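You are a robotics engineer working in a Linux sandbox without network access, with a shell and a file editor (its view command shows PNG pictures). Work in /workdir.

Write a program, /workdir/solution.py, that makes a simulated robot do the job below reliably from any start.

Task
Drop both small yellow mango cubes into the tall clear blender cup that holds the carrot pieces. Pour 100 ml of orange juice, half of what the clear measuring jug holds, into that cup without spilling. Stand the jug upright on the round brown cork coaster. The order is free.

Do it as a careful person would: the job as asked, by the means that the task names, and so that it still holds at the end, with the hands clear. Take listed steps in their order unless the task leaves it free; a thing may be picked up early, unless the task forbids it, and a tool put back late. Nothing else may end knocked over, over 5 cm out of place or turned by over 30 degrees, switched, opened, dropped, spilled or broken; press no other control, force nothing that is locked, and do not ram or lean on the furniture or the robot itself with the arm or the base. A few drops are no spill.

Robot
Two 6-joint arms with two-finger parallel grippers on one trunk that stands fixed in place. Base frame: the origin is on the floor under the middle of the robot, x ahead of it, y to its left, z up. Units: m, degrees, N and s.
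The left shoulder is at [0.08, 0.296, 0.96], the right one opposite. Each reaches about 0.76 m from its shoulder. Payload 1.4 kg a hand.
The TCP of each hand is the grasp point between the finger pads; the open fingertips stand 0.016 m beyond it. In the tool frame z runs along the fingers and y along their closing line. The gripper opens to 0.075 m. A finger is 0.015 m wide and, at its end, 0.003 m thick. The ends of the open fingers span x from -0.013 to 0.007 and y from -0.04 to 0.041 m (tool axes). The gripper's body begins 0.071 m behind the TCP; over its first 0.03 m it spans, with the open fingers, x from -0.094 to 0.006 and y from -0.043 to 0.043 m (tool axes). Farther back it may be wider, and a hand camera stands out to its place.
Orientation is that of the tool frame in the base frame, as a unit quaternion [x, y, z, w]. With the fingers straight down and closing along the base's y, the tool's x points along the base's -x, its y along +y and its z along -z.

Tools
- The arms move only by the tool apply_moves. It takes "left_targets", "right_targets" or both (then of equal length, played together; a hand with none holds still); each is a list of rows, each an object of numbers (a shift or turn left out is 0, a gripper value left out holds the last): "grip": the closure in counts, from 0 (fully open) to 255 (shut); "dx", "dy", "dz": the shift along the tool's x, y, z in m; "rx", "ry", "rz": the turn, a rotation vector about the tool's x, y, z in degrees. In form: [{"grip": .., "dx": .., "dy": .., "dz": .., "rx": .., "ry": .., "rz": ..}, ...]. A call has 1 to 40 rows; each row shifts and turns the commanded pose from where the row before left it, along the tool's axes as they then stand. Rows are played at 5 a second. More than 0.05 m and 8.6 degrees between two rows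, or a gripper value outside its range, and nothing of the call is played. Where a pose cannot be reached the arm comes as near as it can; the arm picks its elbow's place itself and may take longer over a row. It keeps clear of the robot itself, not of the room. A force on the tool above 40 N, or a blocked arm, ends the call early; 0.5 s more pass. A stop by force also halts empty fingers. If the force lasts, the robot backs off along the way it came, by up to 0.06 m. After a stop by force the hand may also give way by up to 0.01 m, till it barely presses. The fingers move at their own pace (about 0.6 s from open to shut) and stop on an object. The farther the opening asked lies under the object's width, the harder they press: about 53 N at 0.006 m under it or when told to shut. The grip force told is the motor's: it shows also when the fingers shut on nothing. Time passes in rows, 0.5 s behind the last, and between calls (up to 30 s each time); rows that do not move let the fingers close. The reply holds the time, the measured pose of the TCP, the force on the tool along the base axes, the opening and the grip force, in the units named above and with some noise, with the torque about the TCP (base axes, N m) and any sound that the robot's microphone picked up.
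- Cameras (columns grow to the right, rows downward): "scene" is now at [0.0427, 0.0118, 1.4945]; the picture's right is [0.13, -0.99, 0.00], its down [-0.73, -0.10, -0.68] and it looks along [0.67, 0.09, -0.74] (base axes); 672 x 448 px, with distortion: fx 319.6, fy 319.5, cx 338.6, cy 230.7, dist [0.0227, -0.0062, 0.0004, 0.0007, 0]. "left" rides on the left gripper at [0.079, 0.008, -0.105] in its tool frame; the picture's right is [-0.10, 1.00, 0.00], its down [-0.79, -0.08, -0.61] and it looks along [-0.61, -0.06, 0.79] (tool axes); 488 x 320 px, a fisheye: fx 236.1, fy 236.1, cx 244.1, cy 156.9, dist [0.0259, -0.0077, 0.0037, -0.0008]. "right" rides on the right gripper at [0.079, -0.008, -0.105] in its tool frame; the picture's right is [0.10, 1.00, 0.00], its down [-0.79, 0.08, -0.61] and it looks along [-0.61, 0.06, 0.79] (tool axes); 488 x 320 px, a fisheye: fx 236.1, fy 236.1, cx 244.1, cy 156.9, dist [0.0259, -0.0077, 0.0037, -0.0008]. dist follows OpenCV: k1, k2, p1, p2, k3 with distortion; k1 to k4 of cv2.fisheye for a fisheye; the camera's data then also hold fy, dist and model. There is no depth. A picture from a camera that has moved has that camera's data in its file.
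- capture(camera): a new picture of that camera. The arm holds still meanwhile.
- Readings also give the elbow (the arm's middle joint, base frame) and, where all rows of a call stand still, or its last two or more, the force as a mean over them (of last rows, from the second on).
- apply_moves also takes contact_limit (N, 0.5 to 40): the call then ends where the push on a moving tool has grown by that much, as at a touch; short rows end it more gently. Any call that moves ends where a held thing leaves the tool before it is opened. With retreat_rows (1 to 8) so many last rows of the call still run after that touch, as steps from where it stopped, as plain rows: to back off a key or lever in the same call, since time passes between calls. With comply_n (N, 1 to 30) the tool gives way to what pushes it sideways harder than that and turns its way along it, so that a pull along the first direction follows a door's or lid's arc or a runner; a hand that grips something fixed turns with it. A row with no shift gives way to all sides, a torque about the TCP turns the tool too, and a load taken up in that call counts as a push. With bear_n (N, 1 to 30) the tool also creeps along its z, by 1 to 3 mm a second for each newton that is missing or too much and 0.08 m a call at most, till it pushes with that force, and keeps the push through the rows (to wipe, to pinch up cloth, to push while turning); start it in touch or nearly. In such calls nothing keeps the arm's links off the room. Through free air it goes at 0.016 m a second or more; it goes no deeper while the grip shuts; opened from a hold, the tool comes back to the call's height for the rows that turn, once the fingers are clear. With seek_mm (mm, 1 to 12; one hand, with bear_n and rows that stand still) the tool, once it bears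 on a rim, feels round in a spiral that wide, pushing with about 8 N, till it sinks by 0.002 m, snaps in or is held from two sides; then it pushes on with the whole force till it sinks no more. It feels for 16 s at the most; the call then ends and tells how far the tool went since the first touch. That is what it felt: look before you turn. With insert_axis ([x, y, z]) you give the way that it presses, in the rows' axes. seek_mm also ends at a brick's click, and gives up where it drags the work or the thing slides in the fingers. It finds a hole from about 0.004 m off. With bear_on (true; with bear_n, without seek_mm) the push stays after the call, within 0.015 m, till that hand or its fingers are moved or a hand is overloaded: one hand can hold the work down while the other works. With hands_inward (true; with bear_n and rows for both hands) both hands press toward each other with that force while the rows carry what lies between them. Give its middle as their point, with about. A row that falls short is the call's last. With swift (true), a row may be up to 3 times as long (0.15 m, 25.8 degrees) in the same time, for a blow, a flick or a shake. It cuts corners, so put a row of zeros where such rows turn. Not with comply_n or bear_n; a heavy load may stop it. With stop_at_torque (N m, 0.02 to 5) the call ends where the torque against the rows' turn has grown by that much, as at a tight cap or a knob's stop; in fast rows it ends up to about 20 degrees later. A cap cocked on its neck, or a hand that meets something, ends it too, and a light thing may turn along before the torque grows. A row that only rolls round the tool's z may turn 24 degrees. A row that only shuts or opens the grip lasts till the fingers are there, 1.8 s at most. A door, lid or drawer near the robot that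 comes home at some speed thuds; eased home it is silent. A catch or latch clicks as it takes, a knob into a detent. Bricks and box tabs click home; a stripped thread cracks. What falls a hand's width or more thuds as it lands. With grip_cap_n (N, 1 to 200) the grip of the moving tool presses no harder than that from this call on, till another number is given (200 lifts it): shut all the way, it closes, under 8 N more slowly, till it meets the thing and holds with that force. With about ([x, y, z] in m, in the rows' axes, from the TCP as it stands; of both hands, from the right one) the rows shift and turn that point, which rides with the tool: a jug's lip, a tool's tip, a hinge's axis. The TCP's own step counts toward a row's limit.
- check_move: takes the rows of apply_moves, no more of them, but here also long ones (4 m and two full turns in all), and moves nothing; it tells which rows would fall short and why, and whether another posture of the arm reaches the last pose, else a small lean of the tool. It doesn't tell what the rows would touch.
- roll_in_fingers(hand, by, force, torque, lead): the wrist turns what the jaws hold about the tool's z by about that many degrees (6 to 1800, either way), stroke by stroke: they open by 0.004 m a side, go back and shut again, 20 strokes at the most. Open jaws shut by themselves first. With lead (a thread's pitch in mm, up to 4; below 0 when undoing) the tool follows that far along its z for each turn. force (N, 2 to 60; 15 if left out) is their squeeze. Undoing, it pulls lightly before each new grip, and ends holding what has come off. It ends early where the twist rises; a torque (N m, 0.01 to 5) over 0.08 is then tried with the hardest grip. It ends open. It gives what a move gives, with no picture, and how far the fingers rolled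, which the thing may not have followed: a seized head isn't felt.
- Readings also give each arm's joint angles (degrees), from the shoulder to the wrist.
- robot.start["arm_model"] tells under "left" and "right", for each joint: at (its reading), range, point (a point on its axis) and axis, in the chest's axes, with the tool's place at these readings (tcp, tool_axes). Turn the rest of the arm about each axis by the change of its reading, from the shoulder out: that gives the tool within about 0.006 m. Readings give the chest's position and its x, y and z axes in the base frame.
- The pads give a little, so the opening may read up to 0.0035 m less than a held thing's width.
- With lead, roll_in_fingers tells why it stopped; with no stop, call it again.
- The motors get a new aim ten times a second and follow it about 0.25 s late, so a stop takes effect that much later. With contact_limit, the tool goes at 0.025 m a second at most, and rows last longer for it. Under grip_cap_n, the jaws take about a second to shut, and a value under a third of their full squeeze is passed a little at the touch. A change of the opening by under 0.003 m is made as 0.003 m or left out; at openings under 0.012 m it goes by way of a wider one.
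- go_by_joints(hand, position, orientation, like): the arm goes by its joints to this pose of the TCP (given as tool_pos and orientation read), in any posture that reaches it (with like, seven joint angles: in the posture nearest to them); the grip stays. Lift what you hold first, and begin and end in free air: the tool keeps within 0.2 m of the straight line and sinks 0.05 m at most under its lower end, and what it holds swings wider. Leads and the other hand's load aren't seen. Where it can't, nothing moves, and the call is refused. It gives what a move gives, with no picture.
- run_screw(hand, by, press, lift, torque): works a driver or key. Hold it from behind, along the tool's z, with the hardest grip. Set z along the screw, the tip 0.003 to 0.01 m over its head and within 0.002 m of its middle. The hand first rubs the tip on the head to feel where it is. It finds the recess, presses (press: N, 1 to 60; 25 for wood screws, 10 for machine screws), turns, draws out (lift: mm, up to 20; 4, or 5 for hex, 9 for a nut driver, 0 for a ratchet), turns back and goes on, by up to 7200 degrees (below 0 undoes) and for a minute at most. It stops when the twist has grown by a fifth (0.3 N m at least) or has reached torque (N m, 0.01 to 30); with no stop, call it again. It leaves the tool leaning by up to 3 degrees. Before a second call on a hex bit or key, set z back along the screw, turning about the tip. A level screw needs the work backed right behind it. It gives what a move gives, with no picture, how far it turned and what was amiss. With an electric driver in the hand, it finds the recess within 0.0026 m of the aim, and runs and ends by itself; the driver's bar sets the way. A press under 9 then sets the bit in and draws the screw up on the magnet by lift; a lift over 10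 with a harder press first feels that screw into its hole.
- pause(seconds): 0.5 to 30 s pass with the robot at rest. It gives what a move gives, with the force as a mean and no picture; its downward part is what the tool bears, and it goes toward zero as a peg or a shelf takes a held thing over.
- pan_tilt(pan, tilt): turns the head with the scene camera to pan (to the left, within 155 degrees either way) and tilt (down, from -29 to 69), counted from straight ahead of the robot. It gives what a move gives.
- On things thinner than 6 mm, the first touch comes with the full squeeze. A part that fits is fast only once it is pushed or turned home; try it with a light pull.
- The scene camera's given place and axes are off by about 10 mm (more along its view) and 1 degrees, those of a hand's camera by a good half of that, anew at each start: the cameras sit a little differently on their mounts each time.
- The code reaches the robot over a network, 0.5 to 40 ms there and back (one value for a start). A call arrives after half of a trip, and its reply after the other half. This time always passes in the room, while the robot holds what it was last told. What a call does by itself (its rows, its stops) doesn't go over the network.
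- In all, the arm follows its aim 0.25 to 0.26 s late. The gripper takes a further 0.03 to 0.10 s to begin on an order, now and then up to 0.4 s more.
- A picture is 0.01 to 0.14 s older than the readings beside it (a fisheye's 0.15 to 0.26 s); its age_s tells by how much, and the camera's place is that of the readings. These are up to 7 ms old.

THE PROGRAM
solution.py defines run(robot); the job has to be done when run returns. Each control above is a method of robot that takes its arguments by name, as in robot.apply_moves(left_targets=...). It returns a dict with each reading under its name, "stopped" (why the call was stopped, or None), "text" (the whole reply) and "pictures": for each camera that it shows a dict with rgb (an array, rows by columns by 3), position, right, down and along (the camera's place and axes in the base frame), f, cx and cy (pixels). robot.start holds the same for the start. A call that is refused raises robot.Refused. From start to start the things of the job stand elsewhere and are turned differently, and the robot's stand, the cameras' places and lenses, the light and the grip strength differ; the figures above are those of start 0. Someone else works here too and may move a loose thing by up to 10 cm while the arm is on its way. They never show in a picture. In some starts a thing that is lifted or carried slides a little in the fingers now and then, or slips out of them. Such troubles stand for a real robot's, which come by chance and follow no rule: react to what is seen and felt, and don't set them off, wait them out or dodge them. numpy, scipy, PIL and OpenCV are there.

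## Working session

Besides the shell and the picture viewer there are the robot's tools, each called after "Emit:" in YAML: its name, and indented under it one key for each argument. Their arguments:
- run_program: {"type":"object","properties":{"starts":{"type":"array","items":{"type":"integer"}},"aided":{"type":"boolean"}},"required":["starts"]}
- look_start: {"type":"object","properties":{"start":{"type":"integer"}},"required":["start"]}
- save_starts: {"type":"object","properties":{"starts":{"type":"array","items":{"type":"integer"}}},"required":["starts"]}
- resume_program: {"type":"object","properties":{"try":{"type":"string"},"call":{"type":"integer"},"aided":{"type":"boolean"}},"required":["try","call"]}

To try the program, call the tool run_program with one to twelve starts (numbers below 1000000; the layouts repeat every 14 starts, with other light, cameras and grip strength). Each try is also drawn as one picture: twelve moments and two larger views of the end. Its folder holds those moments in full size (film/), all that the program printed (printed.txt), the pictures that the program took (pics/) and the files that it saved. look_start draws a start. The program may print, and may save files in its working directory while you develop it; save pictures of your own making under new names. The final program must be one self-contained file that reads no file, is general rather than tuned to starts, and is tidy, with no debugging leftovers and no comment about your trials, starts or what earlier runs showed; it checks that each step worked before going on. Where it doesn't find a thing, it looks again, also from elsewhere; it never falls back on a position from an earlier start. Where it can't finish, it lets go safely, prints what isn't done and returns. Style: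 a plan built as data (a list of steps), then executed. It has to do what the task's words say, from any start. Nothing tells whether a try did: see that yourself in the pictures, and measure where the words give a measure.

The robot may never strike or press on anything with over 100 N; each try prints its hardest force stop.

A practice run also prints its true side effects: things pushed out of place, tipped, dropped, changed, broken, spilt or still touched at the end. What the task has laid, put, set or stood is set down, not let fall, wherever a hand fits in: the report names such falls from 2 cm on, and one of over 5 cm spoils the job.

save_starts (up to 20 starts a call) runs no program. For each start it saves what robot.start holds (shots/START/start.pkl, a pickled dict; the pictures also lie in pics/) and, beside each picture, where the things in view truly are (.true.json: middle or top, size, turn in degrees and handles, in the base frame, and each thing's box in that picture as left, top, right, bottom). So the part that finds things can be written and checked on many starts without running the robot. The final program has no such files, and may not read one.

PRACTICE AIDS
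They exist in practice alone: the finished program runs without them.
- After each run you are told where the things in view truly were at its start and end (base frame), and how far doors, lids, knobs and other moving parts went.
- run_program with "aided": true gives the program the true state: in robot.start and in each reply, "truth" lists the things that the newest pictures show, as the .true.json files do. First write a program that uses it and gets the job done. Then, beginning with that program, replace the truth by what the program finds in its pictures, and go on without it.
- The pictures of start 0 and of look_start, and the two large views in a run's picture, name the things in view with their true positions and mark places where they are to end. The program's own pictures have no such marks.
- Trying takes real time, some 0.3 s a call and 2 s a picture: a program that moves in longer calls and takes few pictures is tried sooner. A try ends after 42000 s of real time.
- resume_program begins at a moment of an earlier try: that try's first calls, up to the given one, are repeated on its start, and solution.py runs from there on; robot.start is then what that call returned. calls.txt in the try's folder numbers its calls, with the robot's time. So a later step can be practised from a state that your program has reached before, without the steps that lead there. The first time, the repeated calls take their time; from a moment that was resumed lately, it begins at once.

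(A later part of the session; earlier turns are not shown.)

Emit:
run_program:
  starts: [71]
  aided: true

```text
start 71: the program crashed; ended at 298 s after 172 calls; force stops 0; side effects: none; picture: runs/058_start71/film.png
truly, at the start (base frame, m): mango piece middle [0.606, -0.175, 0.933], turned 140.0 degrees; blender cup middle [0.53, -0.051, 0.995], turned -90.0 degrees; mango piece middle [0.655, -0.339, 0.932], turned 11.0 degrees; measuring jug middle [0.523, 0.139, 0.972], turned -130.0 degrees; coaster middle [0.412, -0.193, 0.903], turned 45.0 degrees; top island utensil unit drawer middle [0.552, 0.28, 0.78], slid to 0.0 (shut 0.0, open 0.475); carrot piece middle [0.521, -0.046, 0.938], turned -39.0 degrees; carrot piece middle [0.548, -0.04, 0.964], turned 22.0 degrees; carrot piece middle [0.523, -0.057, 0.961], turned -5.0 degrees; carrot piece middle [0.523, -0.064, 0.985], turned 64.0 degrees; carrot piece middle [0.522, -0.051, 0.915], turned 5.0 degrees; mango middle [0.729, 0.302, 0.926], turned -21.0 degrees; carrot piece middle [0.542, -0.066, 0.941], turned 12.0 degrees
truly, at the end (base frame, m): mango piece middle [0.606, -0.175, 0.933], turned 140.0 degrees; blender cup middle [0.53, -0.051, 0.995], turned -90.0 degrees; mango piece middle [0.655, -0.339, 0.932], turned 11.0 degrees; measuring jug middle [0.402, -0.212, 0.978], turned -116.0 degrees; coaster middle [0.412, -0.193, 0.903], turned 45.0 degrees
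truly, parts that move: top island utensil unit drawer slides from 0 (shut) to 475 (open) mm: 0 at the start, 0 to 0 on the way, 0 at the end
(0.73) (0.96) t53 depth 8 open 4.6; (1.15) t60 depth -1 open 3.9; Trying to pour 100 ml of juice into the blender cup: the jug has slid down to the fingertips.
(1.35) t65 depth -2 open 3.9; (1.00) t69 depth -3 open 3.9; (1.07) t72 depth -2 open 3.9; (1.09) t76 depth -2 open 3.9; (0.60) (0.93) t137 depth 11 open 7.1; (1.28) t142 depth 11 open 7.1; (1.28) t148 depth 11 open 7.1; (1.00) (1.12) t194 depth 13 open 6.7; (1.26) t200 depth 13 open 6.4; (1.19) t207 depth 13 open 6.4; (1.09) t218 depth 13 open 6.4; (1.25) t226 depth 13 open 6.4; (1.19) t260 depth 13 open 6.4; (1.15) t277 depth 13 open 6.4; (1.11) t282 depth 13 open 6.4; Cubes dropped: 0. Juice poured, as seen in the jug: 102 ml.
Traceback (most recent call last):
  File "solution.py", line 1634, in run
    raise SystemError('test only')
SystemError: test only
```

```bash
cd /workdir; cat dev/parts/*.py > solution.py; cp solution.py dev/old/solution_final_d.py; md5sum solution.py
```

```text
33850e4517d2649c3e8ed5aca4fab108  solution.py
```

```bash
cd /workdir; md5sum solution.py dev/old/solution_final_d.py; grep -c "test only" solution.py; tail -3 solution.py
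```

```text
33850e4517d2649c3e8ed5aca4fab108  solution.py
33850e4517d2649c3e8ed5aca4fab108  dev/old/solution_final_d.py
0
            with suppress(*mishaps):
                job.let_go()
    print(f'Cubes dropped: {job.dropped}. Juice poured, as seen in the jug: {job.poured:.0f} ml.')
```

Emit:
run_program:
  starts: [72,73,74,75,76,77,78]

```text
start 72: the program ran to its end; ended at 289 s after 183 calls; force stops 0; side effects: none; picture: runs/059_start72/film.png
truly, at the start (base frame, m): mango piece middle [0.603, -0.109, 0.933], turned 162.0 degrees; blender cup middle [0.53, -0.001, 0.995], turned -90.0 degrees; mango piece middle [0.652, -0.312, 0.932], turned 12.0 degrees; measuring jug middle [0.511, 0.273, 0.972], turned 75.0 degrees; coaster middle [0.355, -0.218, 0.903], turned 92.0 degrees; top island utensil unit drawer middle [0.552, 0.33, 0.78], slid to 0.0 (shut 0.0, open 0.475); carrot piece middle [0.521, 0.004, 0.938], turned -39.0 degrees; carrot piece middle [0.548, 0.01, 0.964], turned 22.0 degrees; carrot piece middle [0.523, -0.007, 0.961], turned -5.0 degrees; carrot piece middle [0.523, -0.014, 0.985], turned 64.0 degrees; carrot piece middle [0.522, -0.001, 0.915], turned 5.0 degrees; carrot piece middle [0.544, 0.003, 0.914], turned 5.0 degrees; carrot piece middle [0.542, -0.016, 0.941], turned 12.0 degrees; mango middle [0.729, 0.352, 0.926], turned -21.0 degrees
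truly, at the end (base frame, m): blender cup middle [0.53, -0.001, 0.995], turned -90.0 degrees; measuring jug middle [0.358, -0.204, 0.978], turned 81.0 degrees; coaster middle [0.355, -0.218, 0.903], turned 92.0 degrees
truly, parts that move: top island utensil unit drawer slides from 0 (shut) to 475 (open) mm: 0 at the start, 0 to 0 on the way, 0 at the end; second island utensil unit drawer slides from 0 (shut) to 475 (open) mm: 0 at the start, 0 to 0 on the way, 0 at the end
Cubes dropped: 2. Juice poured, as seen in the jug: 104 ml.

start 73: the program ran to its end; ended at 302 s after 184 calls; force stops 0; side effects: mango cube broken; picture: runs/059_start73/film.png
truly, at the start (base frame, m): mango piece middle [0.603, -0.217, 0.933], turned 136.0 degrees; blender cup middle [0.53, -0.051, 0.995], turned -90.0 degrees; mango piece middle [0.614, -0.34, 0.932], turned 119.0 degrees; measuring jug middle [0.428, 0.115, 0.972], turned -114.0 degrees; coaster middle [0.5, -0.231, 0.903], turned 102.0 degrees; top island utensil unit drawer middle [0.552, 0.28, 0.78], slid to 0.0 (shut 0.0, open 0.475); carrot piece middle [0.521, -0.046, 0.938], turned -39.0 degrees; carrot piece middle [0.548, -0.04, 0.964], turned 22.0 degrees; carrot piece middle [0.523, -0.057, 0.961], turned -5.0 degrees; carrot piece middle [0.523, -0.064, 0.985], turned 64.0 degrees; carrot piece middle [0.522, -0.051, 0.915], turned 5.0 degrees; mango middle [0.729, 0.302, 0.926], turned -21.0 degrees; carrot piece middle [0.544, -0.047, 0.914], turned 5.0 degrees; carrot piece middle [0.542, -0.066, 0.941], turned 12.0 degrees
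truly, at the end (base frame, m): blender cup middle [0.53, -0.051, 0.995], turned -90.0 degrees; measuring jug middle [0.492, -0.238, 0.978], turned -159.0 degrees; coaster middle [0.5, -0.231, 0.903], turned 101.0 degrees
truly, parts that move: top island utensil unit drawer slides from 0 (shut) to 475 (open) mm: 0 at the start, 0 to 0 on the way, 0 at the end
Cubes dropped: 2. Juice poured, as seen in the jug: 105 ml.

start 74: the program ran to its end; ended at 388 s after 235 calls; force stops 0; side effects: none; picture: runs/059_start74/film.png
truly, at the start (base frame, m): mango piece middle [0.615, -0.049, 0.933], turned -33.0 degrees; blender cup middle [0.53, 0.099, 0.995], turned -90.0 degrees; mango piece middle [0.685, -0.208, 0.932], turned -95.0 degrees; measuring jug middle [0.587, 0.267, 0.972], turned 89.0 degrees; coaster middle [0.453, -0.196, 0.903], turned -85.0 degrees; carrot piece middle [0.521, 0.104, 0.938], turned -39.0 degrees; carrot piece middle [0.523, 0.086, 0.985], turned 64.0 degrees; carrot piece middle [0.523, 0.093, 0.961], turned -5.0 degrees; carrot piece middle [0.548, 0.11, 0.964], turned 22.0 degrees; carrot piece middle [0.522, 0.099, 0.915], turned 5.0 degrees; carrot piece middle [0.544, 0.103, 0.914], turned 5.0 degrees; carrot piece middle [0.542, 0.084, 0.941], turned 12.0 degrees; top island utensil unit drawer middle [0.552, 0.43, 0.78], slid to 0.0 (shut 0.0, open 0.475)
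truly, at the end (base frame, m): blender cup middle [0.53, 0.099, 0.995], turned -90.0 degrees; measuring jug middle [0.456, -0.178, 0.978], turned 76.0 degrees; coaster middle [0.453, -0.196, 0.903], turned -85.0 degrees
truly, parts that move: top island utensil unit drawer slides from 0 (shut) to 475 (open) mm: 0 at the start, 0 to 0 on the way, 0 at the end
Trying to pour 100 ml of juice into the blender cup: the jug has slid down to the fingertips.
Cubes dropped: 2. Juice poured, as seen in the jug: 99 ml.

start 75: the program ran to its end; ended at 304 s after 192 calls; force stops 0; side effects: none; picture: runs/059_start75/film.png
truly, at the start (base frame, m): mango piece middle [0.641, -0.088, 0.933], turned 91.0 degrees; blender cup middle [0.58, 0.049, 0.995], turned -90.0 degrees; mango piece middle [0.643, -0.229, 0.932], turned 65.0 degrees; measuring jug middle [0.522, 0.27, 0.972], turned 25.0 degrees; coaster middle [0.476, -0.132, 0.903], turned 34.0 degrees; top island utensil unit drawer middle [0.602, 0.38, 0.78], slid to 0.0 (shut 0.0, open 0.475); right island crockery cupboard door middle [0.404, -0.319, 0.511], turned to 0.0 degrees (shut 0.0, open 108.0); second island utensil unit drawer middle [0.602, 0.38, 0.636], slid to 0.0 (shut 0.0, open 0.475); carrot piece middle [0.571, 0.054, 0.938], turned -39.0 degrees; carrot piece middle [0.572, 0.049, 0.915], turned 5.0 degrees; carrot piece middle [0.594, 0.053, 0.914], turned 5.0 degrees; carrot piece middle [0.573, 0.043, 0.961], turned -5.0 degrees; carrot piece middle [0.573, 0.036, 0.985], turned 64.0 degrees; carrot piece middle [0.598, 0.06, 0.964], turned 22.0 degrees; carrot piece middle [0.592, 0.034, 0.941], turned 12.0 degrees
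truly, at the end (base frame, m): blender cup middle [0.58, 0.049, 0.995], turned -90.0 degrees; measuring jug middle [0.465, -0.143, 0.978], turned -106.0 degrees; coaster middle [0.475, -0.132, 0.903], turned 34.0 degrees
truly, parts that move: top island utensil unit drawer slides from 0 (shut) to 475 (open) mm: 0 at the start, 0 to 0 on the way, 0 at the end; right island crockery cupboard door turns from 0 (shut) to 108 (open) degrees: 0 at the start, 0 to 0 on the way, 0 at the end; second island utensil unit drawer slides from 0 (shut) to 475 (open) mm: 0 at the start, 0 to 0 on the way, 0 at the end
Cubes dropped: 2. Juice poured, as seen in the jug: 109 ml.

start 76: the program ran to its end; ended at 288 s after 176 calls; force stops 0; side effects: none; picture: runs/059_start76/film.png
truly, at the start (base frame, m): mango piece middle [0.612, -0.049, 0.933], turned 147.0 degrees; blender cup middle [0.53, 0.099, 0.995], turned -90.0 degrees; mango piece middle [0.684, -0.195, 0.932], turned 35.0 degrees; measuring jug middle [0.542, 0.299, 0.972], turned 62.0 degrees; coaster middle [0.416, 0.085, 0.903], turned -9.0 degrees; carrot piece middle [0.521, 0.104, 0.938], turned -39.0 degrees; carrot piece middle [0.523, 0.086, 0.985], turned 64.0 degrees; carrot piece middle [0.523, 0.093, 0.961], turned -5.0 degrees; carrot piece middle [0.548, 0.11, 0.964], turned 22.0 degrees; carrot piece middle [0.522, 0.099, 0.915], turned 5.0 degrees; carrot piece middle [0.544, 0.103, 0.914], turned 5.0 degrees; carrot piece middle [0.542, 0.084, 0.941], turned 12.0 degrees; top island utensil unit drawer middle [0.552, 0.43, 0.78], slid to 0.0 (shut 0.0, open 0.475)
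truly, at the end (base frame, m): blender cup middle [0.53, 0.099, 0.995], turned -90.0 degrees; measuring jug middle [0.418, 0.071, 0.978], turned -82.0 degrees; coaster middle [0.416, 0.085, 0.903], turned -9.0 degrees
truly, parts that move: top island utensil unit drawer slides from 0 (shut) to 475 (open) mm: 0 at the start, 0 to 0 on the way, 0 at the end; second island utensil unit drawer slides from 0 (shut) to 475 (open) mm: 0 at the start, 0 to 0 on the way, 0 at the end
Cubes dropped: 2. Juice poured, as seen in the jug: 104 ml.

start 77: the program ran to its end; ended at 253 s after 149 calls; force stops 0; side effects: none; picture: runs/059_start77/film.png
truly, at the start (base frame, m): mango piece middle [0.623, 0.08, 0.933], turned 131.0 degrees; blender cup middle [0.53, 0.199, 0.995], turned -90.0 degrees; mango piece middle [0.665, -0.081, 0.932], turned 164.0 degrees; measuring jug middle [0.574, 0.391, 0.972], turned -7.0 degrees; coaster middle [0.406, 0.144, 0.903], turned 118.0 degrees; carrot piece middle [0.523, 0.186, 0.985], turned 64.0 degrees; carrot piece middle [0.523, 0.193, 0.961], turned -5.0 degrees; carrot piece middle [0.521, 0.204, 0.938], turned -39.0 degrees; carrot piece middle [0.522, 0.199, 0.915], turned 5.0 degrees; carrot piece middle [0.548, 0.21, 0.964], turned 22.0 degrees; carrot piece middle [0.542, 0.184, 0.941], turned 12.0 degrees; carrot piece middle [0.544, 0.203, 0.914], turned 5.0 degrees; top island storage unit drawer middle [0.552, -0.57, 0.78], slid to 0.0 (shut 0.0, open 0.475); top island utensil unit drawer middle [0.552, 0.53, 0.78], slid to 0.0 (shut 0.0, open 0.475)
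truly, at the end (base frame, m): blender cup middle [0.53, 0.199, 0.995], turned -90.0 degrees; measuring jug middle [0.412, 0.128, 0.978], turned -75.0 degrees; coaster middle [0.406, 0.144, 0.903], turned 118.0 degrees; carrot piece middle [0.523, 0.186, 0.985], turned 64.0 degrees; carrot piece middle [0.521, 0.204, 0.938], turned -38.0 degrees; carrot piece middle [0.523, 0.193, 0.961], turned -4.0 degrees
truly, parts that move: top island storage unit drawer slides from 0 (shut) to 475 (open) mm: 0 at the start, 0 to 0 on the way, 0 at the end; top island utensil unit drawer slides from 0 (shut) to 475 (open) mm: 0 at the start, 0 to 0 on the way, 0 at the end
Cubes dropped: 2. Juice poured, as seen in the jug: 104 ml.

start 78: the program ran to its end; ended at 305 s after 191 calls; force stops 0; side effects: none; picture: runs/059_start78/film.png
truly, at the start (base frame, m): mango piece middle [0.651, -0.158, 0.933], turned -71.0 degrees; blender cup middle [0.58, -0.051, 0.995], turned -90.0 degrees; mango piece middle [0.67, -0.295, 0.932], turned -171.0 degrees; measuring jug middle [0.591, 0.287, 0.972], turned 108.0 degrees; coaster middle [0.441, -0.302, 0.903], turned -55.0 degrees; top island utensil unit drawer middle [0.602, 0.28, 0.78], slid to 0.0 (shut 0.0, open 0.475); carrot piece middle [0.572, -0.051, 0.915], turned 5.0 degrees; carrot piece middle [0.573, -0.057, 0.961], turned -5.0 degrees; carrot piece middle [0.573, -0.064, 0.985], turned 64.0 degrees; carrot piece middle [0.571, -0.046, 0.938], turned -39.0 degrees; carrot piece middle [0.592, -0.066, 0.941], turned 12.0 degrees; carrot piece middle [0.594, -0.047, 0.914], turned 5.0 degrees; second island utensil unit drawer middle [0.602, 0.28, 0.636], slid to 0.0 (shut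 0.0, open 0.475); carrot piece middle [0.598, -0.04, 0.964], turned 22.0 degrees; right island crockery cupboard door middle [0.404, -0.419, 0.511], turned to 0.0 degrees (shut 0.0, open 108.0); left island crockery cupboard door middle [0.404, -0.121, 0.511], turned to 0.0 degrees (shut 0.0, open 108.0)
truly, at the end (base frame, m): blender cup middle [0.58, -0.051, 0.995], turned -90.0 degrees; measuring jug middle [0.45, -0.285, 0.978], turned 66.0 degrees; coaster middle [0.441, -0.302, 0.903], turned -55.0 degrees
truly, parts that move: top island utensil unit drawer slides from 0 (shut) to 475 (open) mm: 0 at the start, 0 to 0 on the way, 0 at the end; second island utensil unit drawer slides from 0 (shut) to 475 (open) mm: 0 at the start, 0 to 0 on the way, 0 at the end; right island crockery cupboard door turns from 0 (shut) to 108 (open) degrees: 0 at the start, 0 to 0 on the way, 0 at the end; left island crockery cupboard door turns from 0 (shut) to 108 (open) degrees: 0 at the start, 0 to 0 on the way, 0 at the end
Cubes dropped: 2. Juice poured, as seen in the jug: 95 ml.
```

```bash
cd /workdir; md5sum solution.py; cat dev/parts/*.py | md5sum; ls runs | tail -30; wc -l dev/parts/*.py; cat runs/059_start73/printed.txt
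```

```text
33850e4517d2649c3e8ed5aca4fab108  solution.py
33850e4517d2649c3e8ed5aca4fab108  -
048_start55
048_start56
048_start57
049_start58
049_start59
049_start60
049_start61
049_start62
049_start63
049_start64
054_start65
054_start66
054_start67
054_start68
054_start69
054_start70
054_start71
055_start68
056_start68
057_start65
057_start67
057_start71
058_start71
059_start72
059_start73
059_start74
059_start75
059_start76
059_start77
059_start78
  171 dev/parts/10_head.py
  214 dev/parts/20_view.py
  267 dev/parts/30_find.py
  238 dev/parts/40_arm.py
  680 dev/parts/50_job.py
   41 dev/parts/60_plan.py
 1611 total
Cubes dropped: 2. Juice poured, as seen in the jug: 105 ml.
```

```bash
cd /workdir; cat solution.py | sed -n 1,520p
```

```text
"""Drop the mango cubes into the blender cup, pour in 100 ml of juice, stand the jug on the coaster.

The head camera's picture of the speckled counter serves as a map. Each hand picture is matched to
it, which tells where that hand truly is. All places below are in the frame of that map.
"""
import heapq
import itertools
import re
from collections import namedtuple
from contextlib import suppress

import cv2
import numpy as np
from numpy.linalg import inv, norm
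from scipy import ndimage
from scipy.optimize import brentq, least_squares
from scipy.spatial.transform import Rotation

UP = np.array([0., 0., 1.])
TABLE = .9
BOARD = TABLE + .021
COASTER_R, COASTER_H = .05, .006
CUP_R, CUP_H = .044, .19
JUG_H, JUG_FLOOR = .145, .0037
LIP = np.array([-.068, 0, JUG_H])       # the jug's frame: origin under its middle, x toward the handle
CUBE = .022
POUR_ML = 100


class Trouble(Exception):
    """A step did not work out."""


class Missing(Trouble):
    """A thing shows from no viewpoint."""


class Unclear(Trouble):
    """The jug is felt in the fingers, but the picture doesn't show how it sits there."""


# ---------------------------------------------------------------- geometry

def rot(v):
    return cv2.Rodrigues(np.asarray(v, float))[0]


def spin(axis, degrees):
    return rot(np.asarray(axis, float) * np.radians(degrees))


def toward(degrees):
    a = np.radians(degrees)
    return np.stack([np.cos(a), np.sin(a), 0 * a], -1)


def bearing(v):
    return np.degrees(np.arctan2(v[1], v[0]))


def wrap(degrees):
    return (degrees + 180) % 360 - 180


def at(p, z):
    return np.array([p[0], p[1], z])


def pose(R, p):
    T = np.eye(4)
    T[:3, :3], T[:3, 3] = R, p
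    return T


def aim(heading, pitch):
    """Tool axes with the fingers toward a heading, pitched below level, closing horizontally."""
    return spin(UP, heading) @ spin([0, 1, 0], pitch + 90)


def put(T, X):
    return np.asarray(X) @ T[:3, :3].T + T[:3, 3]


def shifted(T, d):
    return pose(T[:3, :3], T[:3, 3] + d)


def nudged(T, v):
    return pose(rot(v[3:]) @ T[:3, :3], T[:3, 3] + v[:3])


def gap(A, B):
    """The nudge that takes pose B to pose A."""
    return np.r_[A[:3, 3] - B[:3, 3], Rotation.from_matrix(A[:3, :3] @ B[:3, :3].T).as_rotvec()]


def line(A, B, step=.015, turn=5.):
    """Evenly spaced poses after A, up to B."""
    d = gap(B, A)
    n = int(max(norm(d[:3]) / step, np.degrees(norm(d[3:])) / turn)) + 1
    part = np.arange(1, n + 1)[:, None] / n * d
    out = np.tile(A, (n, 1, 1))
    out[:, :3, :3] = Rotation.from_rotvec(part[:, 3:]).as_matrix() @ A[:3, :3]
    out[:, :3, 3] += part[:, :3]
    return out


def ring(r, z, n=48):
    return r * toward(np.arange(n) * 360 / n) + z * UP


def jug_r(z):
    """The jug's inner radius at a height over its foot."""
    return .0474 + .074 * z


class Kinematics:
    """One arm in closed form. Angles: swing, shoulder, elbow, wrist pitch, wrist yaw, roll."""

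    def __init__(self, start, side):
        model, chest = start['arm_model'][side], np.array(start['chest position'])
        point, axis, now = np.array(model['point']) + chest, np.array(model['axis']), np.radians(model['at'])
        centre = point[5] + axis[5] * (axis[5] @ (point[6] - point[5]))
        self.base = at(point[0], point[1, 2])
        self.out = norm(point[1] - self.base)
        self.links = norm([point[3] - point[1], point[4] - point[3], centre - point[4]], axis=1)
        self.crook = np.arccos((point[4, 2] - point[3, 2]) / self.links[1]) - now[1] - now[3]
        self.wrist = np.array(model['tool_axes']) @ (centre - model['tcp'] - chest)
        limits = np.radians(model['range'])
        limits[0] = np.sort(limits[0] * axis[0, 2])
        limits[5] -= np.pi / 2
        self.low, self.high = limits[[0, 1, 3, 4, 5, 6]].T

    def solve(self, T, offset=np.zeros(6)):
        """Joint angles for tool poses, and the degrees left to the nearest limit if they read less by an offset."""
        R, (upper, fore, link) = T[..., :3, :3], self.links
        W = T[..., :3, 3] + R @ self.wrist - self.base
        swing = np.arctan2(W[..., 1], W[..., 0])
        c, s = np.cos(swing)[..., None], np.sin(swing)[..., None]
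        ahead, left = c * R[..., 0, :] + s * R[..., 1, :], c * R[..., 1, :] - s * R[..., 0, :]
        lean = np.arctan2(-R[..., 2, 2], ahead[..., 2]) + np.pi / 2
        r = np.hypot(W[..., 0], W[..., 1]) - self.out - link * np.sin(lean)
        z = W[..., 2] - link * np.cos(lean)
        bend = np.arccos(np.clip((r * r + z * z - upper ** 2 - fore ** 2) / (2 * upper * fore), -1, 1))
        shoulder = np.arctan2(r, z) - np.arctan2(fore * np.sin(bend), upper + fore * np.cos(bend))
        elbow = bend - self.crook
        q = np.stack([swing, shoulder, elbow, lean - shoulder - elbow, np.arcsin(np.clip(left[..., 2], -1, 1)),
                      np.arctan2(left[..., 0], left[..., 1])], -1)
        room = np.degrees(np.minimum(q - offset - self.low, self.high - q + offset).min(-1))
        return q, np.minimum(room, np.degrees(bend - max(offset[2], 0)) - 12)

    def tool(self, q):
        Z, lean = rot(UP * q[0]), np.array([q[1], q[1] + q[2] + self.crook, q[1] + q[2] + q[3]])
        W = self.base + Z @ [self.out + self.links @ np.sin(lean), 0, self.links @ np.cos(lean)]
        R = Z @ rot([0, lean[2], 0]) @ rot([-q[4], 0, 0]) @ rot(UP * q[5])
        return pose(R, W - R @ self.wrist)

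    def forearm(self, q):
        """Points from the elbow to the wrist."""
        a, b = q[..., 1, None], q[..., 1, None] + q[..., 2, None] + self.crook
        run = np.linspace(0, self.links[1], 4)
        r = self.out + self.links[0] * np.sin(a) + run * np.sin(b)
        z = self.links[0] * np.cos(a) + run * np.cos(b)
        return self.base + np.stack([r * np.cos(q[..., 0, None]), r * np.sin(q[..., 0, None]), z], -1)

    def jacobian(self, T):
        q = self.solve(T)[0]
        here = self.tool(q)
        return np.array([gap(self.tool(q + d), here) for d in 1e-4 * np.eye(6)]).T / 1e-4


# ---------------------------------------------------------------- pictures and the map

CELL = .002
GRID = np.stack(np.broadcast_arrays(np.arange(.24, 1.1, CELL)[:, None], np.arange(-.8, .9, CELL), TABLE), -1)


def blur(image, sigma):
    return cv2.GaussianBlur(image, (0, 0), sigma)


def sample(image, uv):
    uv = np.asarray(uv, np.float32)
    out = cv2.remap(image, uv.reshape(-1, uv.shape[-2], 2), None, cv2.INTER_LINEAR)
    return out.reshape(uv.shape[:-1] + image.shape[2:])


def hit(T, rays, z=TABLE):
    d = rays @ T[:3, :3].T
    return T[:3, 3] + d * ((z - T[2, 3]) / np.minimum(d[:, 2], -1e-3))[:, None]


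class View:
    """A picture with its lens, the camera pose that was told, and the pose T that was found."""

    def __init__(self, picture):
        self.rgb = np.asarray(picture['rgb'], np.float32)
        self.fisheye = picture.get('model') == 'fisheye'
        self.f = np.array([picture['f'], picture.get('fy', picture['f'])])
        self.c = np.array([picture['cx'], picture['cy']])
        self.dist = np.array(picture.get('dist', np.zeros(5)), float)
        axes = np.array([picture['right'], picture['down'], picture['along']]).T
        self.told = pose(Rotation.from_matrix(axes).as_matrix(), picture['position'])
        self.T = self.told.copy()
        self.ties = None
        soft = blur(self.rgb, 1.5)
        grey = np.ptp(soft, axis=2) / (soft.max(2) + 20) < .27
        dark = ndimage.binary_opening((soft.max(2) < 72) & grey, np.ones((9, 9)))
        self.hidden = ndimage.maximum_filter(dark, 7).astype(np.float32)        # by the robot's hands
        self.stone = ndimage.minimum_filter(grey & ~dark, 5).astype(np.float32)
        cast = self.rgb[self.stone > 0].sum(0) + 1
        self.rgb = self.rgb * (cast.mean() / cast)
        r, g, b = np.moveaxis(blur(self.rgb, .6), 2, 0)
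        light = (r + g + b) / 3 + 20
        self.warm = (r - b) / light                 # high on juice, cork, wood and fruit
        self.tint = ((r + b) / 2 - g) / light       # purple and red are above 0, green and yellow below

    def pixels(self, X, T=None):
        T, d = self.T if T is None else T, self.dist
        x, y, z = np.moveaxis((np.asarray(X) - T[:3, 3]) @ T[:3, :3], -1, 0)
        if self.fisheye:
            r = np.hypot(x, y) + 1e-9
            a = np.minimum(np.arctan2(r, z), 1.5)
            k = a * np.polyval([*d[::-1], 1], a * a) / r
            return np.stack([x * k, y * k], -1) * self.f + self.c
        z = np.maximum(z, .5 * np.hypot(x, y) + 1e-9)
        x, y = x / z, y / z
        b = x * x + y * y
        k = np.polyval([d[4], d[1], d[0], 1], b) + 2 * (d[2] * y + d[3] * x)
        return np.stack([x * k + d[3] * b, y * k + d[2] * b], -1) * self.f + self.c

    def rays(self, uv):
        K = np.array([[self.f[0], 0, self.c[0]], [0, self.f[1], self.c[1]], [0, 0, 1]])
        flat = (cv2.fisheye if self.fisheye else cv2).undistortPoints(
            np.asarray(uv, float).reshape(-1, 1, 2), K, self.dist).reshape(-1, 2)
        d = np.c_[flat, np.ones(len(flat))]
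        return d / norm(d, axis=1)[:, None]

    def plan(self, image, z=TABLE):
        """An image of this view as seen from above, for things at height z."""
        return sample(image, self.pixels(GRID + (z - TABLE) * UP))

    def grain(self):
        """The counter's speckles as seen from above, and where they show."""
        uv, d = self.pixels(GRID), GRID - self.T[:3, 3]
        sharp = (d * d).sum(-1) < -.009 * d[..., 2] * self.f[0]
        seen = ((sample(self.stone, uv) > .9) & sharp).astype(np.float32)
        g = sample(self.rgb.mean(2), uv) * seen
        g = (blur(g, 1.1) / (blur(seen, 1.1) + 1e-4) - blur(g, 4) / (blur(seen, 4) + 1e-4)) * seen
        return g / np.sqrt(blur(g * g, 8) + 4), seen


def peak_offset(before, top, after):
    return .5 * (after - before) / np.maximum(2 * top - before - after, 1e-9)


def match_grain(ours, theirs, reach, least, half=12):
    """Pairs of counter points at which two plans show the same speckles."""
    size = 2 * half + 1
    cells = np.argwhere(cv2.blur(ours[1] * theirs[1], (size, size))[::6, ::6] > .8) * 6
    A, B, pairs = np.pad(ours[0], half), np.pad(theirs[0], reach + half), []
    for i, j in cells[::len(cells) // 500 + 1]:
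        patch, area = A[i:i + size, j:j + size], B[i:i + size + 2 * reach, j:j + size + 2 * reach]
        score = cv2.matchTemplate(area, patch, cv2.TM_CCORR)
        _, top, _, (x, y) = cv2.minMaxLoc(score)
        if top > least * norm(patch) * norm(area[y:y + size, x:x + size]) and 0 < min(x, y) and max(x, y) < 2 * reach:
            move = [y + peak_offset(*score[y - 1:y + 2, x]) - reach, x + peak_offset(*score[y, x - 1:x + 2]) - reach, 0]
            pairs.append([GRID[i, j], GRID[i, j] + CELL * np.array(move)])
    return np.array(pairs).reshape(-1, 2, 3)


class Map:
    """The counter as one picture shows it."""

    def __init__(self, view):
        self.view, self.grain = view, view.grain()

    def locate(self, view):
        """Correct a view's pose by its speckles; False, with the pose left as it was, if too few agree."""
        guess = view.T
        side = np.cross(UP, guess[:3, 2])
        for rise, nod in (0, 0), (0, .05), (0, -.05), (-.012, 0), (.012, 0), (0, .1), (0, -.1):
            view.T = nudged(guess, np.r_[rise * UP, nod * side / norm(side)])
            if all(self._refine(view, guess, reach) for reach in (20, 8, 3, 2)):
                return True
        view.T, view.ties = guess, None
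        return False

    def _refine(self, view, guess, reach):
        pairs = match_grain(view.grain(), self.grain, reach, .45 if reach > 3 else .55)
        if len(pairs) >= 12 and reach > 3:
            pairs = pairs[cv2.findHomography(pairs[:, 0, :2], pairs[:, 1, :2], cv2.RANSAC, .003)[1].ravel() > 0]
        if len(pairs) < 12:
            return False
        rays, spread = view.rays(view.pixels(pairs[:, 0])), np.repeat([.0075, .035], 3)

        def misfit(x):
            d = put(inv(nudged(guess, x)), pairs[:, 1])
            far = norm(d, axis=1)[:, None]
            return np.r_[((d - rays * far) / (.0004 + .001 * far)).ravel(), x / spread]

        fit = least_squares(misfit, gap(view.T, guess), loss='cauchy', f_scale=2, x_scale=spread)
        good = norm(fit.fun[:-6].reshape(-1, 3), axis=1) < 2.5
        view.T = nudged(guess, fit.x)
        view.ties = rays[good], self.view.rays(self.view.pixels(pairs[:, 1]))[good]
        return reach > 3 or good.sum() > max(40, .6 * len(good))

    def level(self, views):
        """Correct the map's own camera pose, so that all views agree on one flat counter."""
        views = [v for v in views if v.ties]
        noise = [.001 + .0004 / norm(hit(self.view.T, v.ties[1]) - v.T[:3, 3], axis=1)[:, None] for v in views]

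        def misfit(x):
            eye, out = nudged(self.view.told, x[:6]), [x[:6] / np.repeat([.008, .012], 3)]
            for v, y, sigma in zip(views, x[6:].reshape(-1, 6), noise):
                d = put(inv(nudged(v.told, y)), hit(eye, v.ties[1]))
                out += [((d / norm(d, axis=1)[:, None] - v.ties[0]) / sigma).ravel(), y / np.repeat([.008, .05], 3)]
            return np.concatenate(out)

        fit = least_squares(misfit, np.concatenate([gap(v.T, v.told) for v in [self.view] + views]))
        for v, y in zip([self.view] + views, fit.x.reshape(-1, 6)):
            v.T = nudged(v.told, y)
        self.grain = self.view.grain()


def find_mount(views, told, opening):
    """A hand camera's pose in the tool frame, from the outline of the open fingers."""
    points, outward = [], []
    for side in 1, -1:
        y = side * opening / 2
        points += [np.linspace([.0065, y + side * .0075, -.005], [.0065, y + side * .0225, -.047], 20),
                   np.linspace([-.001, y, .0095], [-.028, y, -.0185], 20)]
        outward += [[0, side, 0]] * 20 + [[0, -side, 0]] * 20
    points, outward, shift = np.concatenate(points), np.array(outward), np.zeros(3)
    light = np.mean([np.log(np.clip(v.rgb.max(2), 30, 130)) for v in views], 0)
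    for step, n in (.002, 9), (.001, 3), (.0003, 4):
        grid = np.mgrid[-n:n + 1, -n:n + 1, -n:n + 1].reshape(3, -1).T * [step, step, 2 * step]
        tries, image = shift + grid @ told[:3, :3].T, blur(light, max(.6, step * 1000))
        outside, inside = (sample(image, views[0].pixels(points + k * outward - tries[:, None], told))
                           for k in (max(step, .0006), -max(step, .0006)))
        shift = tries[(outside - inside).mean(1).argmax()]
    return shifted(told, shift)


def find_edges(view, image, uv, reach, least, n=80):
    """Where an image falls off near the outline of these pixels: the points and their outward normals."""
    hull = cv2.convexHull(uv.astype(np.float32))[:, 0].astype(float)
    side = np.roll(hull, -1, 0) - hull
    run = np.r_[0, np.cumsum(norm(side, axis=1))]
    along = (np.arange(n) + .5) * run[-1] / n
    i = np.searchsorted(run, along) - 1
    tangent = side[i] / norm(side[i], axis=1)[:, None]
    point, normal = hull[i] + tangent * (along - run[i])[:, None], tangent[:, ::-1] * [1, -1]
    out = np.arange(-reach - 1, reach + 1.01, .5)
    profile = np.mean([sample(image, (point + k * tangent)[:, None] + normal[:, None] * out[:, None])
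                       for k in (-1, 0, 1)], 0)
    fall = -2 * ndimage.gaussian_filter1d(profile, 2, axis=1, order=1, mode='nearest')
    k = fall[:, 2:-2].argmax(1) + 2
    before, top, after = (fall[np.arange(n), k + j] for j in (-1, 0, 1))
    edge = point + normal * (out[k] + .5 * peak_offset(before, top, after))[:, None]
    ok = (top > least) & (top >= before) & (top >= after)
    ok &= (edge > 3).all(1) & (edge < np.array(image.shape[::-1]) - 4).all(1)
    ok &= sample(view.hidden, edge) == 0
    return edge[ok], normal[ok]


def fit_outline(sights, shape, guess, spread, reaches=(8, 4, 2.5), least=.03):
    """Fit a convex shape to its outline in (view, image) pairs: its parameters, and the share of outline seen."""
    guess, spread = np.array(guess, float), np.array(spread, float)

    def pixels_off(y):
        X = shape(y)
        return np.concatenate([(view.pixels(X) @ n.T).max(0) - (e * n).sum(1) for view, e, n in edges])

    def misfit(y):
        off = 5 * pixels_off(y) / reach
        return np.r_[np.sign(off) * np.sqrt(np.log1p(off ** 2)) * reach / 5, .7 * (y - guess) / spread]

    x = guess
    for reach in reaches:
        edges = [(view, *find_edges(view, image, view.pixels(shape(x)), reach, least)) for view, image in sights]
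        x = least_squares(misfit, x, x_scale=spread).x
    return x, (np.abs(pixels_off(x)) < 1).sum() / 80 / len(sights)


# ---------------------------------------------------------------- finding things

CUP_SHAPE = [(.001, .026), (.025, .0327), (.06, .0388), (.165, .0408), (.1914, .04)]    # tinted part: height, radius
CUP_POINTS = np.concatenate([ring(r, z) for z, r in CUP_SHAPE])
SCALE = [(z, np.arange(-111, -100, 2.5)) for z in (.0525, .081, .1085)]        # the jug's red marks: height, azimuths
SCALE += [(z, np.r_[-111:-94:2.5, -91.5:end]) for z, end in ((.037, -77), (.067, -77), (.095, -77), (.1215, -68))]
MARKS = np.concatenate([(jug_r(z) + .002) * toward(azimuths) + z * UP for z, azimuths in SCALE])
RIM = (jug_r(JUG_H) + .001) * toward(np.arange(-156, 157, 3.)) + JUG_H * UP
HELD = np.array([.001, .0015, .006, .09, .03, .03, .06])        # spreads for find_rim
STANDING = np.array([.004, .002, .001, .003, .003, .003, .04])
BLOCK = np.array([[side * x, y, z] for side in (1, -1)      # a mango piece: two sides slope up to a ridge along y
                  for x, y, z in ((9.8, 9.1, -8.7), (9.8, -9.1, -8.7), (3, 7, 6.3), (3, -7.3, 10))]) / 1000
ROUNDING = .0015                                            # how far its rounded edges stand out from those corners
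IN_REACH = (GRID[..., 0] < .86) & (np.abs(GRID[..., 1]) < .7)


def summits(score, count, apart):
    """The highest separate peaks of a plan image, as counter points."""
    score, found = score * IN_REACH, []
    while len(found) < count and score.max() > 0:
        found.append(GRID.reshape(-1, 3)[score.argmax()])
        score = score * (norm(GRID - found[-1], axis=-1) > apart)
    return found


def disc_mean(image, outer, inner=0.):
    n = int(outer / CELL)
    r = np.hypot(*np.mgrid[-n:n + 1, -n:n + 1]) * CELL
    kernel = ((r <= outer) & (r >= inner)).astype(np.float32)
    return cv2.filter2D(image.astype(np.float32), -1, kernel / kernel.sum())


def juice_ml(level, up=UP):
    """What the jug holds under a level; the level is measured along up, given in the jug's frame."""
    z = JUG_FLOOR + (np.arange(2000) + .5) / 2000 * (JUG_H - JUG_FLOOR)
    c = np.clip((level - z * up[2]) / (norm(up[:2]) + 1e-4) / jug_r(z), -1, 1)
    return 1e6 * (JUG_H - JUG_FLOOR) * np.mean(jug_r(z) ** 2 * (np.arccos(-c) + c * np.sqrt(1 - c * c)))


def juice_level(ml, up=UP):
    return brentq(lambda level: juice_ml(level, up) - ml, -.16, .16)


def juice_points(level, up=UP):
    """The wetted part of the wall, in the jug's frame."""
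    foot, top = ring(jug_r(JUG_FLOOR), JUG_FLOOR, 120), ring(jug_r(JUG_H), JUG_H, 120)
    wet = (level - foot @ up) / ((top - foot) @ up)
    keep = wet >= min(0, np.sort(wet)[-9])
    foot, rise = foot[keep], ((top - foot) * np.clip(wet, 0, 1)[:, None])[keep]
    return np.concatenate([foot + k * rise for k in (0, .25, .5, .75, 1)])


def standing_juice(x, foot=TABLE):
    return np.r_[ring(jug_r(JUG_FLOOR), JUG_FLOOR), ring(jug_r(x[2]), x[2])] + at(x, foot)


def juicy(view):
    """Warmth, with the glare of a lamp on the juice counted in."""
    glare = ndimage.binary_opening(view.rgb.min(2) > 215, np.ones((4, 4)))
    return np.maximum(view.warm, .65 * blur(glare.astype(np.float32), .8))


def fit_juice(views, guess, foot=TABLE, reaches=(8, 4, 2.5)):
    return fit_outline([(v, juicy(v)) for v in views], lambda x: standing_juice(x, foot), guess, [.04] * 3, reaches)


def fit_coaster(views, guess, reaches=(8, 4, 2.5)):
    disc = np.r_[ring(COASTER_R, TABLE + .001), ring(COASTER_R, TABLE + COASTER_H)]
    x, seen = fit_outline([(v, v.warm) for v in views], lambda y: disc * [y[2], y[2], 1] + at(y, 0), at(guess, 1),
                          [.04, .04, .007], reaches)
    return x[:2], seen


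def find_discs(view, expected=None):
    """The juice in the standing jug as (x, y, level), and the coaster's middle; None for what doesn't show.

    Where the juice is expected less of its outline will do, as the coaster's rim may run into it.
    """
    tan = view.plan(((juicy(view) > .25) & (np.abs(view.tint + .02) < .07)).astype(np.float32), TABLE + .012)
    juices, coasters = [(.75 if view.fisheye else .58, None)], [(.7, None)]
    for p in summits(disc_mean(tan, .054) - disc_mean(tan, .08, .064) - .25, 6, .07):
        x, seen = fit_juice([view], at(p, .025))
        inside = view.pixels(np.r_[ring(.025, JUG_FLOOR), ring(.04, JUG_FLOOR)] + at(x, TABLE))
        warmth, tint = np.percentile(sample(view.warm, inside), 80), np.median(sample(view.tint, inside))
        if warmth > .63 and -.06 < tint < .025 and .006 < x[2] < .05:
            juices.append((seen + .2 * (expected is not None and norm(x - expected) < .03), x))
        elif .38 < warmth < .63 and -.04 < tint < -.005:
            x, seen = fit_coaster([view], p)
            coasters.append((seen, x))
    return [max(fits, key=lambda fit: fit[0])[1] for fits in (juices, coasters)]


def mark_contrast(view, points, up):
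    """How well a red stroke, narrow along up, shows at these points: from -1 to 1."""
    tint = blur(view.tint, .5)
    on, over, under = (sample(tint, view.pixels(points + k * up)) for k in (0, .0055, -.0055))
    calm = np.exp(-((over - under) / .05) ** 2) * (1 - sample(view.hidden, view.pixels(points)))
    return np.tanh((on - (over + under) / 2) / .04) * calm


def find_handle(views, place, foot=TABLE):
    """The way the jug's handle points, read off its scale, and by how much that beats any other way."""
    yaws, sizes = np.arange(0, 360, 1.), np.arange(.96, 1.06, .015)
    points = np.array([MARKS @ spin(UP, yaw).T for yaw in yaws])
    outward = points * [1, 1, 0] / norm(points[..., :2], axis=-1, keepdims=True)
    points, score = sizes[:, None, None, None] * points + at(place, foot), 0
    for view in views:
        ray = points - view.T[:3, 3]
        facing = np.abs((ray * outward).sum(-1)) / norm(ray[..., :2], axis=-1)
        score = score + (mark_contrast(view, points, UP) * np.minimum(1.5 * facing, 1)).mean(-1)
    score = ndimage.gaussian_filter1d(score, 1.5, mode='wrap').max(0)
    best = yaws[score.argmax()]
    return wrap(best), score.max() - score[np.abs(wrap(yaws - best)) > 45].max()


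def find_rim(view, guess, grip, spread, over_rim=.002):
    """The jug's pose near a guess, from its rim and scale seen close up; and how well they show.

    The spread tells how far it may have shifted (out, along, up) and turned at the grip, and turned on its own axis.
    The grip lies on the wall, or by over_rim above it at most.
    """
    light, up = np.log(view.rgb[..., 0] + 10), guess[:3, 2]
    out = grip - guess[:3, 3] - up * (up @ (grip - guess[:3, 3]))
    axes = np.array([out / norm(out), np.cross(up, out) / norm(out), up])
    dice = np.random.default_rng(0)

    def poses(x):
        x = x * spread
        lean = Rotation.from_rotvec(x[:, 3:6] @ axes).as_matrix()
        R = lean @ guess[:3, :3] @ Rotation.from_rotvec(x[:, 6:] * UP).as_matrix()
        return R, grip + x[:, :3] @ axes + lean @ (guess[:3, 3] - grip)

    def rate(x, soft):
        R, origin = poses(x)
        rim, marks = (points @ R.transpose(0, 2, 1) + origin[:, None] for points in (RIM, MARKS))
```

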